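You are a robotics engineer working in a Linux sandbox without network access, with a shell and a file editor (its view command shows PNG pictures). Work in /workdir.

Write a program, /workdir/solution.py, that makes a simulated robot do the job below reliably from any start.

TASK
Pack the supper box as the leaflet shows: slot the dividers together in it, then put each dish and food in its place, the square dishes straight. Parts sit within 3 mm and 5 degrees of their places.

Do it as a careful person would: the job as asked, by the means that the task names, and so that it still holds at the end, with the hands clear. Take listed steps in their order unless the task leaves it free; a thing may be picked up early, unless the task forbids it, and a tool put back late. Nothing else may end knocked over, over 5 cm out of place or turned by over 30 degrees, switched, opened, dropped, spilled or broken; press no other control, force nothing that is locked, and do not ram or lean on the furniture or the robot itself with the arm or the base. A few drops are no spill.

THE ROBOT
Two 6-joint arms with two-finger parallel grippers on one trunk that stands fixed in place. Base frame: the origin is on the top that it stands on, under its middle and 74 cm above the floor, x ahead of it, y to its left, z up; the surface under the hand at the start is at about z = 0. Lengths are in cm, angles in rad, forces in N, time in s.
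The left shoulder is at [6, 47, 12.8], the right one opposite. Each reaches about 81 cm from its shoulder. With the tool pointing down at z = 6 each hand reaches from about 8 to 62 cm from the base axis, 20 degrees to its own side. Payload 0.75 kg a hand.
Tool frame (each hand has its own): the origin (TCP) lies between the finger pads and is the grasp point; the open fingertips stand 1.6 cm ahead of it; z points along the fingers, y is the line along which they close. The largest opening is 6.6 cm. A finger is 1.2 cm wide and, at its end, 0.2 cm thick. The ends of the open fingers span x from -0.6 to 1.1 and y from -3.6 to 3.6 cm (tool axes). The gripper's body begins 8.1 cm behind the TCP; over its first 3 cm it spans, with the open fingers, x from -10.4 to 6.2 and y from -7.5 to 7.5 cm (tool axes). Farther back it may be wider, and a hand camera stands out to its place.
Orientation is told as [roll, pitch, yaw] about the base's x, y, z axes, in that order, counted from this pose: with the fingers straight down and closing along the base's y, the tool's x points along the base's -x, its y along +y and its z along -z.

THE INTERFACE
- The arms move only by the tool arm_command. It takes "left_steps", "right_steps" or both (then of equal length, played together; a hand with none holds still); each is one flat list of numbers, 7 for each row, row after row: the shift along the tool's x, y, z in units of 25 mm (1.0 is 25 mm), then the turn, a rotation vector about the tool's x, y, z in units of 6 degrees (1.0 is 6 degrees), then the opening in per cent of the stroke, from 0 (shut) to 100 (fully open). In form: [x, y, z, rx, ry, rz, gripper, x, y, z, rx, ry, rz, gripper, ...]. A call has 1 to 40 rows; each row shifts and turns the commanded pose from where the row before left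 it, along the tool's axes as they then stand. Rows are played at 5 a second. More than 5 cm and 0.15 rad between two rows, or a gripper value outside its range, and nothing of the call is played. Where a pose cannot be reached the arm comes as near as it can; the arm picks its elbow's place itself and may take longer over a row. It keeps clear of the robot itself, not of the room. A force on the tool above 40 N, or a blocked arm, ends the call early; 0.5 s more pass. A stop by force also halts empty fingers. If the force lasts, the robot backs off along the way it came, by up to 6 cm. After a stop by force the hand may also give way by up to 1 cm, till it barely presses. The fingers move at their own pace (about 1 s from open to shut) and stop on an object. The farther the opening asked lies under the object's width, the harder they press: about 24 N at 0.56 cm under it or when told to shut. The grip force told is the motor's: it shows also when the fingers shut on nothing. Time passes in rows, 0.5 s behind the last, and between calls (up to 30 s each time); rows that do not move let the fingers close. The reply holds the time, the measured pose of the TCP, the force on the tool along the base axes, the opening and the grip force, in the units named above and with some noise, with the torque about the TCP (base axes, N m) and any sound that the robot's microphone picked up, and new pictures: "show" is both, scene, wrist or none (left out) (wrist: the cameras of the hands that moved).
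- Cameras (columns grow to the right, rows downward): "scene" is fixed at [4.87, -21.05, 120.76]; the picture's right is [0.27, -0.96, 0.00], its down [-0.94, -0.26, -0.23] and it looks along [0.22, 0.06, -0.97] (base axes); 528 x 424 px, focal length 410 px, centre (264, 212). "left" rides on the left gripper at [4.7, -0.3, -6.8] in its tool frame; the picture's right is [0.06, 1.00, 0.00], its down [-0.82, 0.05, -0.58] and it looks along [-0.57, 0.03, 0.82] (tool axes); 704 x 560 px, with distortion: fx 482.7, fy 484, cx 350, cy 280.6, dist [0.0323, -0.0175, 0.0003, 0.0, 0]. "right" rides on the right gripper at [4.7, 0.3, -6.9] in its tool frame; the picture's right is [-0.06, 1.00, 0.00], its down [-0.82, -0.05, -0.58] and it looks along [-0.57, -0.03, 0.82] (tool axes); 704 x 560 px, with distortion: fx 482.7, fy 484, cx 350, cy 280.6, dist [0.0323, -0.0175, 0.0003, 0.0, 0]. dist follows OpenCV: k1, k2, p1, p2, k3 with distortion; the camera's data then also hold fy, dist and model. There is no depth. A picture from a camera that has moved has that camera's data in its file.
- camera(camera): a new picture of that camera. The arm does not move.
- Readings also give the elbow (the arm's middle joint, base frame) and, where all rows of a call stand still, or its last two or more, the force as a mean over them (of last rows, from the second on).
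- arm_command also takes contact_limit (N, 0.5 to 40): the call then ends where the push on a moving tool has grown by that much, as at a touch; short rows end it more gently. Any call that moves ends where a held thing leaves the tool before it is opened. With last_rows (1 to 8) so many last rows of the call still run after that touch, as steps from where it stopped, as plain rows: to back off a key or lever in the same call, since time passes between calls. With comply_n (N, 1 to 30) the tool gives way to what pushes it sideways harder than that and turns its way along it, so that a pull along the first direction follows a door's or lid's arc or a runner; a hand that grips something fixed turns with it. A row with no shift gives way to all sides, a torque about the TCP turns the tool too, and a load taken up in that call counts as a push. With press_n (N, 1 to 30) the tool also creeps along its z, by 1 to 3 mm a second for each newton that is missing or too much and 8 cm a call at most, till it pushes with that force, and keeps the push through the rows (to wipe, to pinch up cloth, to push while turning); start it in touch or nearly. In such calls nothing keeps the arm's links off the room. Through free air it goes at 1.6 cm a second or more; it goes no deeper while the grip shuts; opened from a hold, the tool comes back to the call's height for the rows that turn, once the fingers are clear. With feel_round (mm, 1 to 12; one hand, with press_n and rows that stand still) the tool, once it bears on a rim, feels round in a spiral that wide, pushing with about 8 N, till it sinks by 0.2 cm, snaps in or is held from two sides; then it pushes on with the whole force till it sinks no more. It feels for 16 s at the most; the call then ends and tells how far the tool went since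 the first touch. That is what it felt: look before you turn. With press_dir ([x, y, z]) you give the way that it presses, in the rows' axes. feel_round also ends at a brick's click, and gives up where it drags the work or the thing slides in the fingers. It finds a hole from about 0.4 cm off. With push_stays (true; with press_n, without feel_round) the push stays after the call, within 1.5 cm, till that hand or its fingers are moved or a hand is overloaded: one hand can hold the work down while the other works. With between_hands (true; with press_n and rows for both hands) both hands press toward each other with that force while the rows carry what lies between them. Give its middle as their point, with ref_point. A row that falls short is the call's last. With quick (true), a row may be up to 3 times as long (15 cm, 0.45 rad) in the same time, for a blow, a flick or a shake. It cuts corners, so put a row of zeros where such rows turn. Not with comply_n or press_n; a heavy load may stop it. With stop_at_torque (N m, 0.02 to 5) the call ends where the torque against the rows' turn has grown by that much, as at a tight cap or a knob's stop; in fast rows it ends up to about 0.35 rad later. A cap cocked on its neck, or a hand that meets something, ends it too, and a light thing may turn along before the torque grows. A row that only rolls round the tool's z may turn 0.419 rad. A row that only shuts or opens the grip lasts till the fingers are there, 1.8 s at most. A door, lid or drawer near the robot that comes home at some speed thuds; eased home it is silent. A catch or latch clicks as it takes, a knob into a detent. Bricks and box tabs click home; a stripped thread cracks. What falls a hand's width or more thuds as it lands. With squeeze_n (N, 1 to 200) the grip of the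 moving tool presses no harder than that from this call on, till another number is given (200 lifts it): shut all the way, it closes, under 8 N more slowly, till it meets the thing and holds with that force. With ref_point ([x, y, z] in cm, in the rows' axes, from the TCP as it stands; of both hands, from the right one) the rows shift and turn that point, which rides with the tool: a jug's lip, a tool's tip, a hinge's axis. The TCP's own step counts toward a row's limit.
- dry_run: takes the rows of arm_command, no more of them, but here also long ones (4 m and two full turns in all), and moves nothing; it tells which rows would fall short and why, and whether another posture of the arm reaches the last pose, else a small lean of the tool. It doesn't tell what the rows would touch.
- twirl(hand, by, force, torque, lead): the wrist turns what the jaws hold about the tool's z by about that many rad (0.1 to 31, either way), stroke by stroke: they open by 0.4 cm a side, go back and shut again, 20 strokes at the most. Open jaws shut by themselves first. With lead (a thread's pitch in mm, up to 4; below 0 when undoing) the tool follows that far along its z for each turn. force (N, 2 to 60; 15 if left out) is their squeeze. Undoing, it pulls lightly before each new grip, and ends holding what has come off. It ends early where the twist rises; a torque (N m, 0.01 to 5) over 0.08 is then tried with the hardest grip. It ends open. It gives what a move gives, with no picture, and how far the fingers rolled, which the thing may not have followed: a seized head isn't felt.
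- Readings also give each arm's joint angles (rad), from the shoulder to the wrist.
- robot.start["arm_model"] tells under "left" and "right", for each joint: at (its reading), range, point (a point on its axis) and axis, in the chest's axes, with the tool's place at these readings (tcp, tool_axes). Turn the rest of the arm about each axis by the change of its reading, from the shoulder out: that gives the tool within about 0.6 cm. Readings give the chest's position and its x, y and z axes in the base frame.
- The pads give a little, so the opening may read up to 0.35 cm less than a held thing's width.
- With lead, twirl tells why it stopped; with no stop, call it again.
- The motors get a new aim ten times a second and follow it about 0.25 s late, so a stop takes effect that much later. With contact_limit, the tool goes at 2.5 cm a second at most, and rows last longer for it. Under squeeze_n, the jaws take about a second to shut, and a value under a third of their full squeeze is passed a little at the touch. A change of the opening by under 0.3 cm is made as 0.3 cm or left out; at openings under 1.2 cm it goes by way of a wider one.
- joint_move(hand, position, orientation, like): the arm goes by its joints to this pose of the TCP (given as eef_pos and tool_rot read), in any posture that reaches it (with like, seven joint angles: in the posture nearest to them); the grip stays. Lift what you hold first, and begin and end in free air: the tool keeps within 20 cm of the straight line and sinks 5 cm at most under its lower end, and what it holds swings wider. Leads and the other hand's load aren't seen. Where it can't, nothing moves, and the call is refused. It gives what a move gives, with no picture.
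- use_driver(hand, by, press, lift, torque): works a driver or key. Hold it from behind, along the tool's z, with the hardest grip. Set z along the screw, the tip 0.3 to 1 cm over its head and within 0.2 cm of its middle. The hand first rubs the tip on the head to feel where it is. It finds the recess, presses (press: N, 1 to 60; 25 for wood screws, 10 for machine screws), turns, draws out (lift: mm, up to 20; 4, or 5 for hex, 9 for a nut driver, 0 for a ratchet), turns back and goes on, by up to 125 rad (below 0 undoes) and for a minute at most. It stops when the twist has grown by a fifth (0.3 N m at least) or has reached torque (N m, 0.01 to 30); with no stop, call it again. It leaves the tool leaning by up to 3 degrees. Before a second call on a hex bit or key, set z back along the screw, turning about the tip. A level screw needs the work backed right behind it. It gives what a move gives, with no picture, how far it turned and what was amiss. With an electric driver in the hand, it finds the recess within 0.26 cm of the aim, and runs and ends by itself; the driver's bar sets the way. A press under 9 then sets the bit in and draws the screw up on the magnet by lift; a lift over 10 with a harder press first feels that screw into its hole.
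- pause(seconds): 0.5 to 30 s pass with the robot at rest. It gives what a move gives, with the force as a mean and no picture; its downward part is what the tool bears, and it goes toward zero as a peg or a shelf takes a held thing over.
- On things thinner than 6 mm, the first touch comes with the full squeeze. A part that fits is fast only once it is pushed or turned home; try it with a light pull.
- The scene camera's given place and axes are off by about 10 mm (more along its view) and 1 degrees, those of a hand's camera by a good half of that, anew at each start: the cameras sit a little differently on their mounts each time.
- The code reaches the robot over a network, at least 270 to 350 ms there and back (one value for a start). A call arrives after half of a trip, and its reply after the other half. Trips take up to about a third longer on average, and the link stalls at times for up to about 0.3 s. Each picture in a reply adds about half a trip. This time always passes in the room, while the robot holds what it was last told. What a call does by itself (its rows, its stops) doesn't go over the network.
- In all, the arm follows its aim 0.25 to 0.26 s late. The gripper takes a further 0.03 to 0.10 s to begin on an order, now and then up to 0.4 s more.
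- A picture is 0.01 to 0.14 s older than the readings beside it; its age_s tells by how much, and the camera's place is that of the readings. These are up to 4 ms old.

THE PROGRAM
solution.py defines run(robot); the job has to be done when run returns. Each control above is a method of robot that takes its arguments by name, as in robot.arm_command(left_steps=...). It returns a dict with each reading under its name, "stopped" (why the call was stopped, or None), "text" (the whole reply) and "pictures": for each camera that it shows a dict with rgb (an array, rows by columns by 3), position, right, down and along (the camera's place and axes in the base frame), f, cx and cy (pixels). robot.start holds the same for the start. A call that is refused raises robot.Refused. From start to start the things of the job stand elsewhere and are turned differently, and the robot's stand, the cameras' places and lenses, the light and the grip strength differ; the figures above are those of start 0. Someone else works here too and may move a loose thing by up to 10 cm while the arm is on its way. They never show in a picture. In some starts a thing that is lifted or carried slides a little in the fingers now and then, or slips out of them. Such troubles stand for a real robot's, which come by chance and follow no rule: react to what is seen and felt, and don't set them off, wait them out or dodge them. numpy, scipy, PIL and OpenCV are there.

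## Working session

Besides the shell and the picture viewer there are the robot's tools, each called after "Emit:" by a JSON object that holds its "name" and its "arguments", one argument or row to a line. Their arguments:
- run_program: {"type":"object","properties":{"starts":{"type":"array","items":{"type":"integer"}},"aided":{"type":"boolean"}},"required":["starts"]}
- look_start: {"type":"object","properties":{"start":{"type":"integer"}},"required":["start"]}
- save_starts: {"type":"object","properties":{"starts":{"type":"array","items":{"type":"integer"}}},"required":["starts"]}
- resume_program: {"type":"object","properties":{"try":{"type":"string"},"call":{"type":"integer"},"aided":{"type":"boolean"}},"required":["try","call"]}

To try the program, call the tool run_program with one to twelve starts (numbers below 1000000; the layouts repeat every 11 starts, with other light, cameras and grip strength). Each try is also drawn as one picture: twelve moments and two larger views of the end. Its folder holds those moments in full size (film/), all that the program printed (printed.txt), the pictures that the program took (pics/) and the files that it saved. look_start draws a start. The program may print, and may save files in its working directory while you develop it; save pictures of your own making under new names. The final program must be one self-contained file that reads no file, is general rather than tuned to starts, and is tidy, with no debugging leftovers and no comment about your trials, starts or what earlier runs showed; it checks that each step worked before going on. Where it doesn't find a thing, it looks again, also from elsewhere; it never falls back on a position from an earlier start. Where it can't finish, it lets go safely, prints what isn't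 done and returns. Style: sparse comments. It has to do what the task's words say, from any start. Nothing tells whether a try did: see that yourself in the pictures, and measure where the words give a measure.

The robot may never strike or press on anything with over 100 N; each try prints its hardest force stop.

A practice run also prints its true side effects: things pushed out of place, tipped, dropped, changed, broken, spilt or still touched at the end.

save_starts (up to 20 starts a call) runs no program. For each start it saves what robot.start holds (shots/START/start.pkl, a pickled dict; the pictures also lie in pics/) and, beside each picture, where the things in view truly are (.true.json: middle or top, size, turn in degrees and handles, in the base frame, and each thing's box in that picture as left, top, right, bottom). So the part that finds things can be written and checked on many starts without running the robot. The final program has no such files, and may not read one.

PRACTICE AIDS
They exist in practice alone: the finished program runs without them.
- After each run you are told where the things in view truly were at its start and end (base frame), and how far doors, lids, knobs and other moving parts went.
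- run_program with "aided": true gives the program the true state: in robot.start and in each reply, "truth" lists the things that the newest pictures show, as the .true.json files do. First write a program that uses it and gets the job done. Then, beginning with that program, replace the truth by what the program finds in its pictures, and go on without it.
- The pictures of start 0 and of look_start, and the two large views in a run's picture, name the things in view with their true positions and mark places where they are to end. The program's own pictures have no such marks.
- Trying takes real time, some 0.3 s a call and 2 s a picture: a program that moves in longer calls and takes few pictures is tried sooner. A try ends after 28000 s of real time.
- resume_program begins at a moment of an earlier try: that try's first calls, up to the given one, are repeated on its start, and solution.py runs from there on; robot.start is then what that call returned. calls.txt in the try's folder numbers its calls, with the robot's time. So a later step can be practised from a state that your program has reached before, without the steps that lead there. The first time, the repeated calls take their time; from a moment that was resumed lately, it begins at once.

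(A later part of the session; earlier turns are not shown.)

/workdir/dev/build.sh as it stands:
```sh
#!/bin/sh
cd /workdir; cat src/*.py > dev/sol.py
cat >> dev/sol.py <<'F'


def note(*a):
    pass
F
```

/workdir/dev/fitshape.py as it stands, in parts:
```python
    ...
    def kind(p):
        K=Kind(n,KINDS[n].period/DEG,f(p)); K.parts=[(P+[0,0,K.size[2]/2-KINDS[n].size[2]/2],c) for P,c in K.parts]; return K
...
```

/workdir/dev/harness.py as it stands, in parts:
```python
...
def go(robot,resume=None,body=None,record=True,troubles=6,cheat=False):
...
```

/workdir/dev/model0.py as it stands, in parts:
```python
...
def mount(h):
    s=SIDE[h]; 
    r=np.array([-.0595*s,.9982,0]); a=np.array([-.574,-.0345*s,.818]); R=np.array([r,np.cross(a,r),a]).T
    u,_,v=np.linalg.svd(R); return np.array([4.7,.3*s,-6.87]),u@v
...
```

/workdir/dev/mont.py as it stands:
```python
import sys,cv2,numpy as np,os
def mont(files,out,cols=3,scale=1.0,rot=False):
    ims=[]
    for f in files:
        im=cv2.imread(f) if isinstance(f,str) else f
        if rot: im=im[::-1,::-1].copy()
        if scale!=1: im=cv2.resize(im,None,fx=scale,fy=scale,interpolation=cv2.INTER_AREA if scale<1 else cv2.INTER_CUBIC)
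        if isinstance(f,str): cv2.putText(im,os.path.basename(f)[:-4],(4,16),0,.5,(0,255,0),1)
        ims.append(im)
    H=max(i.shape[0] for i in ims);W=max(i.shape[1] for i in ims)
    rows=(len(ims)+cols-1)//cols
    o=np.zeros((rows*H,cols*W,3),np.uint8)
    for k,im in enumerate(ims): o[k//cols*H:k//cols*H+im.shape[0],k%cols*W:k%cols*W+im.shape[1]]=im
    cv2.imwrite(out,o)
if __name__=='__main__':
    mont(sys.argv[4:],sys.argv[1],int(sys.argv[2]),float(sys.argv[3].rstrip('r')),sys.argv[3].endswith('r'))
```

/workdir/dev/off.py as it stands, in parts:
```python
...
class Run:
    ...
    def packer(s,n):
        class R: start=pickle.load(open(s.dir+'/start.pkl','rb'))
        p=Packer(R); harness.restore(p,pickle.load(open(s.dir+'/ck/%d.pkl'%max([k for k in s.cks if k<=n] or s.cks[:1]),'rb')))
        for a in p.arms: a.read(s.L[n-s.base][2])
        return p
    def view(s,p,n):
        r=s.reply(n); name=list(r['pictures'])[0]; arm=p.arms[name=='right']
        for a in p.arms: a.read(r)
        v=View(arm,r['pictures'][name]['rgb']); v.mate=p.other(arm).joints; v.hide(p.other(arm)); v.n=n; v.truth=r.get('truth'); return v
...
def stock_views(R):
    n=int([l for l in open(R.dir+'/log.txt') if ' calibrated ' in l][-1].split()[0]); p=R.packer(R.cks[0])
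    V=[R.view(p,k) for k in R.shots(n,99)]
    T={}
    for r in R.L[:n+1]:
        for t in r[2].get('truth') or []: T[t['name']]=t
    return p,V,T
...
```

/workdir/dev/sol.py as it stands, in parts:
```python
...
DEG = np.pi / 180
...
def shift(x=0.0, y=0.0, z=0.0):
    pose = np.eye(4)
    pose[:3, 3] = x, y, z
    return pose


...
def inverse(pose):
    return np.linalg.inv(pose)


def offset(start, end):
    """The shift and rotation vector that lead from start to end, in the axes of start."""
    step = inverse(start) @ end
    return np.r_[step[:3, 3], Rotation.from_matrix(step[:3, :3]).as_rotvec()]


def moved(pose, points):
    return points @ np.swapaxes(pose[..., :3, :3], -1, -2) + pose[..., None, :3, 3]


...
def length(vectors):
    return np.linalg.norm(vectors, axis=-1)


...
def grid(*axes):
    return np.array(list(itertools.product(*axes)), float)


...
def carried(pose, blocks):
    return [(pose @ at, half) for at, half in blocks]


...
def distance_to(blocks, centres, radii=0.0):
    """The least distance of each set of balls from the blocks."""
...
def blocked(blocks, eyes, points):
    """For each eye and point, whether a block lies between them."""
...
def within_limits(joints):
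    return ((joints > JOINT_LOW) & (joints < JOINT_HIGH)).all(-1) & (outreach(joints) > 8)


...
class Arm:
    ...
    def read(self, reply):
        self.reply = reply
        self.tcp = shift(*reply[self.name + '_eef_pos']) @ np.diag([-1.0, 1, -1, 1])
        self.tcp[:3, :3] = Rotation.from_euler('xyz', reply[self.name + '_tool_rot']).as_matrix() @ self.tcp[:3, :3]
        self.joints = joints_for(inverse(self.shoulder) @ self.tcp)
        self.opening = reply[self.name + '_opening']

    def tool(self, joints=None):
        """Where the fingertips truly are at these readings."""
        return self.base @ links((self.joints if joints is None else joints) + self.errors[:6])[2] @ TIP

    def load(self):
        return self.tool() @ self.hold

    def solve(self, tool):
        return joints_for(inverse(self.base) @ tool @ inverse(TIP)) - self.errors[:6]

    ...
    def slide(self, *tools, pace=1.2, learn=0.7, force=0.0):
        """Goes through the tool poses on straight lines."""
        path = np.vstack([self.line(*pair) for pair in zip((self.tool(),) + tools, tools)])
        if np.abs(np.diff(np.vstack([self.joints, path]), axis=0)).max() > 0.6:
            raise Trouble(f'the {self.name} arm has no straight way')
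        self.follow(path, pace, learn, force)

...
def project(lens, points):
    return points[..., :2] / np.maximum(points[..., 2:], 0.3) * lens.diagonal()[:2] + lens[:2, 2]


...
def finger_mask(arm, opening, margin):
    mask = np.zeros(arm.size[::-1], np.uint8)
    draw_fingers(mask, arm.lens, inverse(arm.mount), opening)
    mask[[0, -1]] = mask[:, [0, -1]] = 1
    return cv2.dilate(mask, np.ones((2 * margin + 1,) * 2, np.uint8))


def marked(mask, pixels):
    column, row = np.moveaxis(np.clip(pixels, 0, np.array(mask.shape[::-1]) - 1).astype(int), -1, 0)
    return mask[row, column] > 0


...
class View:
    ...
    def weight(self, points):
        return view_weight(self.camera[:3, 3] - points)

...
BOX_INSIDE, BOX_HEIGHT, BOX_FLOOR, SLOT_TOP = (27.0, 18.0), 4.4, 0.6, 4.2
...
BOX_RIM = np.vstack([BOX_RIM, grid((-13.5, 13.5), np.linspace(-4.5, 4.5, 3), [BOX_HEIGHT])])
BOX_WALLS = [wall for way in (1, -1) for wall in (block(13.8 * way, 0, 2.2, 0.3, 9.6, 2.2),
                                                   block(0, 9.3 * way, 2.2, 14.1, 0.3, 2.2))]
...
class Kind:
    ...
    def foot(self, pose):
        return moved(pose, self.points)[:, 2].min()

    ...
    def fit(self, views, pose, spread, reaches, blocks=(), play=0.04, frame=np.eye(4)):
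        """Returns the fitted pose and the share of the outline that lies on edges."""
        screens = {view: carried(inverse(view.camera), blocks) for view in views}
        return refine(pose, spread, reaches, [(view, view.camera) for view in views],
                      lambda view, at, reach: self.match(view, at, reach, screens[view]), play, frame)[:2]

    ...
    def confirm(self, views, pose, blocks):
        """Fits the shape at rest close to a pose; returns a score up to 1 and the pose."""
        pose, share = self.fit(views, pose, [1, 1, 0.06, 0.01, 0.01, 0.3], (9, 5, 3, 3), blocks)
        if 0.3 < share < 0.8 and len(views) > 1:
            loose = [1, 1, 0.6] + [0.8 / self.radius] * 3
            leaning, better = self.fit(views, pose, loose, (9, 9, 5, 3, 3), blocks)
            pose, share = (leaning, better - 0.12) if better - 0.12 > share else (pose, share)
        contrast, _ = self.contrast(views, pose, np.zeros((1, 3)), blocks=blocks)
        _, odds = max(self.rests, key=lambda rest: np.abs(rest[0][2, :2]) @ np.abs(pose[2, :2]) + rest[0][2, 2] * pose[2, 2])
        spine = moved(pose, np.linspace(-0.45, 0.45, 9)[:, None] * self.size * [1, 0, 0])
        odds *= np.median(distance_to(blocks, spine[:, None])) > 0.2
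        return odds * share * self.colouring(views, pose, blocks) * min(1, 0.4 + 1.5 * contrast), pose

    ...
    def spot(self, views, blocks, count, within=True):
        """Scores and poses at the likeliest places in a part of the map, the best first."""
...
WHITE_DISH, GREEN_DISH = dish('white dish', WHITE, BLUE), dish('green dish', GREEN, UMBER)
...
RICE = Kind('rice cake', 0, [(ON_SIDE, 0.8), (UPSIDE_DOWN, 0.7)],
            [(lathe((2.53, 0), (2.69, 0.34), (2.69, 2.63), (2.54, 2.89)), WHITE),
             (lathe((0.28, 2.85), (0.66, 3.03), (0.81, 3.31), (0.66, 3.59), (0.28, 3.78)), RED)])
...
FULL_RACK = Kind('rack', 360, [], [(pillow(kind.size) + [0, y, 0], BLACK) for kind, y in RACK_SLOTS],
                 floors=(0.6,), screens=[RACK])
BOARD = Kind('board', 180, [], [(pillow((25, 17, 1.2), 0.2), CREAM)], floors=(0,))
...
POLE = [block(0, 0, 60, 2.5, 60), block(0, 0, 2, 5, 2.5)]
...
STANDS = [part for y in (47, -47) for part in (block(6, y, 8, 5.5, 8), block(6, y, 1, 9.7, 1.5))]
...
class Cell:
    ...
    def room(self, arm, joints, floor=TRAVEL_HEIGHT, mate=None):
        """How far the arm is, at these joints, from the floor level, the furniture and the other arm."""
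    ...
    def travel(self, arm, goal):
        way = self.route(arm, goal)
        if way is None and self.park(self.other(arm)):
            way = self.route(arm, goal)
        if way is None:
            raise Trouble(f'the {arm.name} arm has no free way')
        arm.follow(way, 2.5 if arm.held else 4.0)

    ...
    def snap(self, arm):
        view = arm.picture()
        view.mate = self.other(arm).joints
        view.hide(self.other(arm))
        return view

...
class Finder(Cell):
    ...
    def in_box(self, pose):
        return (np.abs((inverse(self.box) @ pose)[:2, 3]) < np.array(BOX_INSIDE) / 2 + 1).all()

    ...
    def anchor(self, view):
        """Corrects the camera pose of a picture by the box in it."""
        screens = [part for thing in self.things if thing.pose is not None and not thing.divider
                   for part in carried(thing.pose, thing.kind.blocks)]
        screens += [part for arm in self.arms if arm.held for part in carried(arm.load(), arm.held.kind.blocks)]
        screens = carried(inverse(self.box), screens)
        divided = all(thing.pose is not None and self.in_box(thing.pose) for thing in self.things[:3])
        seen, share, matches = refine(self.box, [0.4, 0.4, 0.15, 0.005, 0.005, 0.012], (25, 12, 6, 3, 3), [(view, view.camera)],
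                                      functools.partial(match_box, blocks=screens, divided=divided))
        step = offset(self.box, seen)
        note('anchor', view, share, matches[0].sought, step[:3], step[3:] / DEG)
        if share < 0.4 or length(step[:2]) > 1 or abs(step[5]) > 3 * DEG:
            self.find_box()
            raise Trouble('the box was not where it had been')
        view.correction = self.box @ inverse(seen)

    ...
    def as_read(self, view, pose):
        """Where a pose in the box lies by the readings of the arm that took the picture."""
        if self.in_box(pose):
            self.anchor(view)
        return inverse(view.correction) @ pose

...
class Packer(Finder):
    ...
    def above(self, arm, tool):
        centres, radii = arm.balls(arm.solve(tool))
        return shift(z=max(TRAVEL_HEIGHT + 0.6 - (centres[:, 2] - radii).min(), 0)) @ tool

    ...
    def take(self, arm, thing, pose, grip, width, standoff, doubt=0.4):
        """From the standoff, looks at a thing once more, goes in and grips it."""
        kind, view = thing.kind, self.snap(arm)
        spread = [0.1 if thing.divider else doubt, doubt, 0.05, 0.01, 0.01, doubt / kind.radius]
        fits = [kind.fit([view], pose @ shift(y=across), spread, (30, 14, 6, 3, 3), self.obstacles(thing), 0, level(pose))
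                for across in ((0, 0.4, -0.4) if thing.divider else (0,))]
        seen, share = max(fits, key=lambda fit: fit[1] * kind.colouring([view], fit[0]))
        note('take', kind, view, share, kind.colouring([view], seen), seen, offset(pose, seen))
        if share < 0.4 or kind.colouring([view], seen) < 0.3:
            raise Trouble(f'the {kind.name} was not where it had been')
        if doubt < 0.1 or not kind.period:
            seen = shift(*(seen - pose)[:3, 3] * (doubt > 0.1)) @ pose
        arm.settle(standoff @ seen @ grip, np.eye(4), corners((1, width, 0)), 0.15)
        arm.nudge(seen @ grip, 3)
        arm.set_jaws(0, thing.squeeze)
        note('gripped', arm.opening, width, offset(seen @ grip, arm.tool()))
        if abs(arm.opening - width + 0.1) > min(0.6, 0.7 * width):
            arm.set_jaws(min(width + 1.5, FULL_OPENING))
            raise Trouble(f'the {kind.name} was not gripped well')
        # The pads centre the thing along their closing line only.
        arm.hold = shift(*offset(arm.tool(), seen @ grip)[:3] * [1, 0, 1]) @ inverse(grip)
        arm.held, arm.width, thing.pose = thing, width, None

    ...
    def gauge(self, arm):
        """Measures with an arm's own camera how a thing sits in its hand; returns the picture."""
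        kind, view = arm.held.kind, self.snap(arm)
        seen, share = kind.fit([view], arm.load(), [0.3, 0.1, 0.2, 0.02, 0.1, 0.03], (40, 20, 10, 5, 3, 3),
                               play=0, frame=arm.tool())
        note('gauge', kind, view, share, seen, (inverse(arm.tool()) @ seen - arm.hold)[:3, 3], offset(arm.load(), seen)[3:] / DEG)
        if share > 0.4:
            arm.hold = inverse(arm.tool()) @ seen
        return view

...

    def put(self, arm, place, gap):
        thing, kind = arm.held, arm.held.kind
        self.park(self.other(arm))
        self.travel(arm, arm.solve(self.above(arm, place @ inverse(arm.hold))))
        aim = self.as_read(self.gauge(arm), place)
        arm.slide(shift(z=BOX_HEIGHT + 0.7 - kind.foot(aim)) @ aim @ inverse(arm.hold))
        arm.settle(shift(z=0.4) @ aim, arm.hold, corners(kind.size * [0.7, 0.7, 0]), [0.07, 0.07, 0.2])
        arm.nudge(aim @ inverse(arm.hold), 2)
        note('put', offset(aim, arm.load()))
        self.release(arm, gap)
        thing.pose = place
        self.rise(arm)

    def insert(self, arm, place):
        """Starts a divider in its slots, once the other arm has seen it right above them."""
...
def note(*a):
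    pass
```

View /workdir/w/v1.jpg

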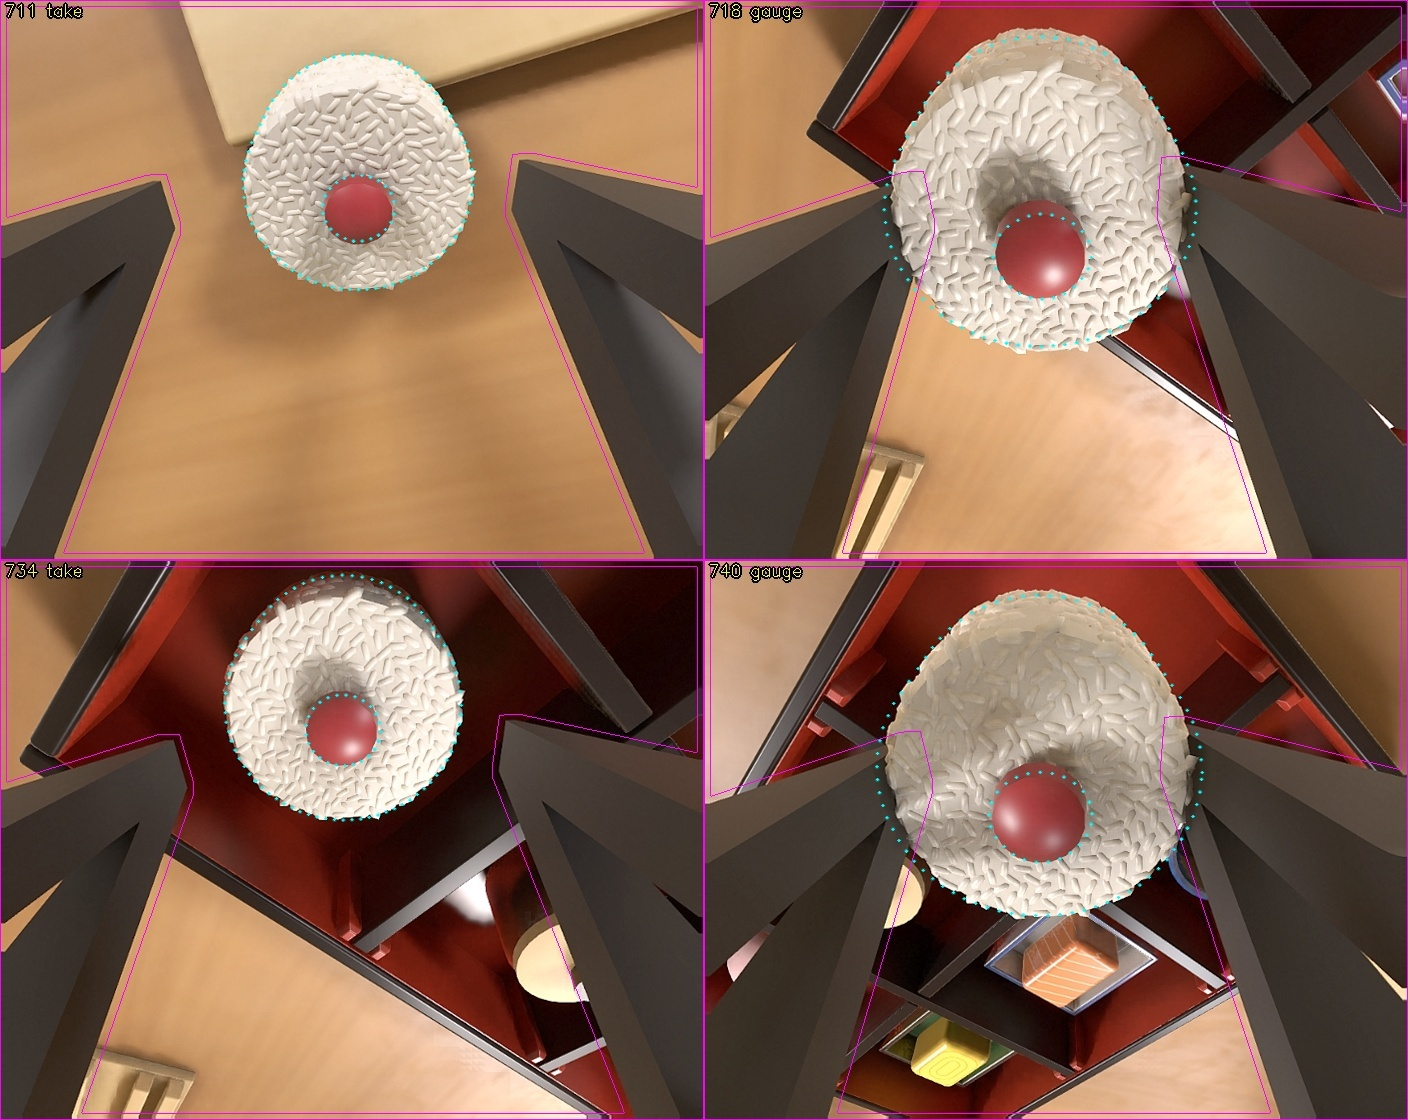

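```bash
cd /workdir; python3 - <<'E'
exec(open('/workdir/dev/off.py').read())
R=Run('022_start26')
for n in (665,677,689,702,715,737,567,587,605,623): r=R.L[n][2]; print(n,r['right_opening'],r['right_grip_force'],R.L[n+1][2]['right_opening'],R.L[n+1][2]['right_grip_force'])
for n in (718,740):
    p=R.packer(n); v=R.view(p,n); arm=p.arms[1]; kind=RICE; tool=arm.tool()
    for sy,sx in ((1,1),(.96,1),(.93,1),(.9,1),(.87,1),(.93,1.03),(.9,1.03),(.87,1.05)):
        start=tool@np.diag([sx,sy,1,1])@arm.hold
        seen,share=kind.fit([v],start,[0.3,0.1,0.2,0.02,0.1,0.03],(40,20,10,5,3,3),play=0,frame=tool)
        print(n,sy,sx,round(share,2),(inverse(tool)@seen-inverse(tool)@start)[:3,3])
E
```

```text
665 4.48 10.1 6.61 0.0
677 4.51 13.0 6.61 0.0
689 4.51 0.0 6.58 0.0
702 4.55 11.6 6.58 0.1
715 4.62 3.2 4.58 3.2
737 4.69 2.7 4.69 2.3
567 2.69 3.0 2.69 3.2
587 2.52 3.1 2.52 3.6
605 3.39 3.6 3.39 3.8
623 4.65 5.6 4.65 4.7
718 1 1 0.48 [-0.22 -0.04  0.35]
718 0.96 1 0.47 [-0.06 -0.02  0.11]
718 0.93 1 0.59 [-0.01 -0.01  0.04]
718 0.9 1 0.64 [ 0.06 -0.    0.02]
718 0.87 1 0.52 [ 0.11  0.01 -0.13]
718 0.93 1.03 0.58 [-0.07 -0.03  0.21]
718 0.9 1.03 0.55 [ 0.   -0.    0.04]
718 0.87 1.05 0.5 [ 0.01  0.   -0.03]
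740 1 1 0.4 [-0.13 -0.04  0.09]
740 0.96 1 0.5 [-0.05 -0.02 -0.01]
740 0.93 1 0.66 [ 0.01 -0.01 -0.03]
740 0.9 1 0.5 [ 0.06 -0.02 -0.17]
740 0.87 1 0.49 [ 0.12  0.01 -0.3 ]
740 0.93 1.03 0.54 [-0.05 -0.02  0.06]
740 0.9 1.03 0.56 [-0.   -0.   -0.08]
740 0.87 1.05 0.51 [ 0.01 -0.01 -0.15]
```

```bash
cd /workdir; cat > w/e18.py <<'E'
import sys; sys.path.insert(0,'/workdir/dev'); from ed import *
sub('80',"if abs(arm.opening - width + 0.1) > min(0.6, 0.7 * width):","if not 0.75 * width - 0.25 < arm.opening < width + 0.5:")
cut('80',"        kind, view = arm.held.kind, self.snap(arm)\n        seen, share = kind.fit([view], arm.load()","        return view","""        kind, view, tool = arm.held.kind, self.snap(arm), arm.tool()
        squashed = tool @ np.diag([1, min((arm.opening + 0.2) / arm.width, 1), 1, 1]) @ arm.hold
        seen, share = kind.fit([view], squashed, [0.3, 0.1, 0.2, 0.02, 0.1, 0.03], (40, 20, 10, 5, 3, 3), play=0, frame=tool)
        seen = seen @ inverse(squashed) @ arm.load()
        note('gauge', kind, view, share, seen, (inverse(arm.tool()) @ seen - arm.hold)[:3, 3], offset(arm.load(), seen)[3:] / DEG)
        if share > 0.4:
            arm.hold = inverse(tool) @ seen
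""")
sub('70',"screens += [part for arm in self.arms if arm.held for part in carried(arm.load(), arm.held.kind.blocks)]","screens += [(arm.load(), arm.held.kind.size / 2) for arm in self.arms if arm.held]")
sub('40',"BOX_WALLS = [","BOX_LINES = (grid(np.arange(-13, 14), (-9, 0, 9), [BOX_HEIGHT]),\n             grid((-13.5, -4.6, 4.6, 13.5), np.arange(-8.5, 9), [BOX_HEIGHT]))\nBOX_WALLS = [")
sub('80',"""    def put(self""",'''    def vantage(self, arm, tool):
        """A pose at or beside a tool pose from which the hand's camera sees the box, past the load, in both directions."""
        steps = grid(*[np.arange(-9, 10, 3)] * 2)
        tools, eye = np.array([shift(*step) @ tool for step in steps]), arm.mount[None, :3, 3]
        fingers, worth, joints = finger_mask(arm, arm.opening, 10), 16, arm.solve(tools)
        for line in BOX_LINES:
            points = moved(inverse(tools) @ self.box, line)
            hidden = (marked(fingers, project(arm.lens, moved(inverse(arm.mount), points))) | (length(points - eye) > 26)
                      | blocked([(arm.hold, arm.held.kind.size / 2 + 0.2)], eye, points))
            worth = np.minimum(worth, (~hidden).sum(1))
        good = within_limits(joints) & (self.room(arm, joints) > 0) & (np.abs(joints - arm.solve(tool)).max(1) < 0.5)
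        best = np.argmax(worth * good - 0.5 * length(steps))
        note('vantage', steps[best], worth[best], worth[24])
        return tools[best]

    def put(self''')
sub('80',"""        self.travel(arm, arm.solve(self.above(arm, place @ inverse(arm.hold))))
        aim = self.as_read(self.gauge(arm), place)
        arm.slide(shift(z=BOX_HEIGHT""","""        over = self.above(arm, place @ inverse(arm.hold))
        self.travel(arm, arm.solve(self.vantage(arm, over) if self.in_box(place) else over))
        aim = self.as_read(self.gauge(arm), place)
        arm.slide(over, shift(z=BOX_HEIGHT""")
E
python3 w/e18.py; sh dev/build.sh; python3 - <<'E'
exec(open('/workdir/dev/off.py').read())
sol.note=print
R=Run('022_start26')
for n in (408,475,529,550,570,626,718):
    p=R.packer(n); arm=p.arms[1]; p.vantage(arm,arm.tool())
for kind in (WHITE_DISH,):
    p,views,T=stock_views(Run('022_start29'))
    taken=[(p.box,np.array([14.4,9.9,BOX_HEIGHT]))]+p.furniture+POLE+STANDS
    print([(round(s,2),q[:3,3]) for s,q in kind.spot(views,taken,6)][:3])
    print([(round(s,2),q[:3,3]) for s,q in BOARD.spot(views,taken,2)][:3],T['food board']['centre'])
    print([(round(s,2),q[:3,3]) for s,q in FULL_RACK.spot(views,taken,4)][:3],T['divider rack']['centre'])
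E
cat > solution.py <<'E'
import sys; sys.path.insert(0,'/workdir/dev'); import harness
def run(robot): harness.go(robot,troubles=14)
E
```

```text
vantage [ 9. -6.] 12 0
vantage [ 9. -3.] 12 0
vantage [-3.  0.] 16 11
vantage [0. 0.] 3 3
vantage [-3.  0.] 16 9
vantage [0. 0.] 16 16
vantage [-3. -9.] 16 8
[(np.float64(0.84), array([65.7 ,  7.46,  0.03])), (np.float64(0.48), array([67.56, 17.83,  0.98])), (np.float64(0.26), array([ 59.14, -13.2 ,   2.84]))]
[(np.float64(0.85), array([ 37.26, -40.83,   0.64])), (np.float64(0.46), array([ 37.3 , -36.82,   0.67]))] [37.4, -41.0, 0.6]
[(np.float64(0.96), array([45.38, 25.23,  2.38])), (np.float64(0.94), array([45.36, 25.23,  2.43])), (np.float64(0.94), array([45.36, 25.23,  2.43]))] [45.8, 25.0, 0.8]
```

```bash
cd /workdir; python3 - <<'E'
import sys; sys.path.insert(0,'/workdir/dev'); from ed import *
sub('50',"odds *= np.median(distance_to(blocks, spine[:, None])) > 0.2","odds *= np.median(distance_to(blocks, spine[:, None])) > 0.2 and self.foot(pose) > -0.7")
E
sh dev/build.sh; python3 -c "
import sys; sys.path.insert(0,'dev'); import harness"
```

```text
(no output)
```

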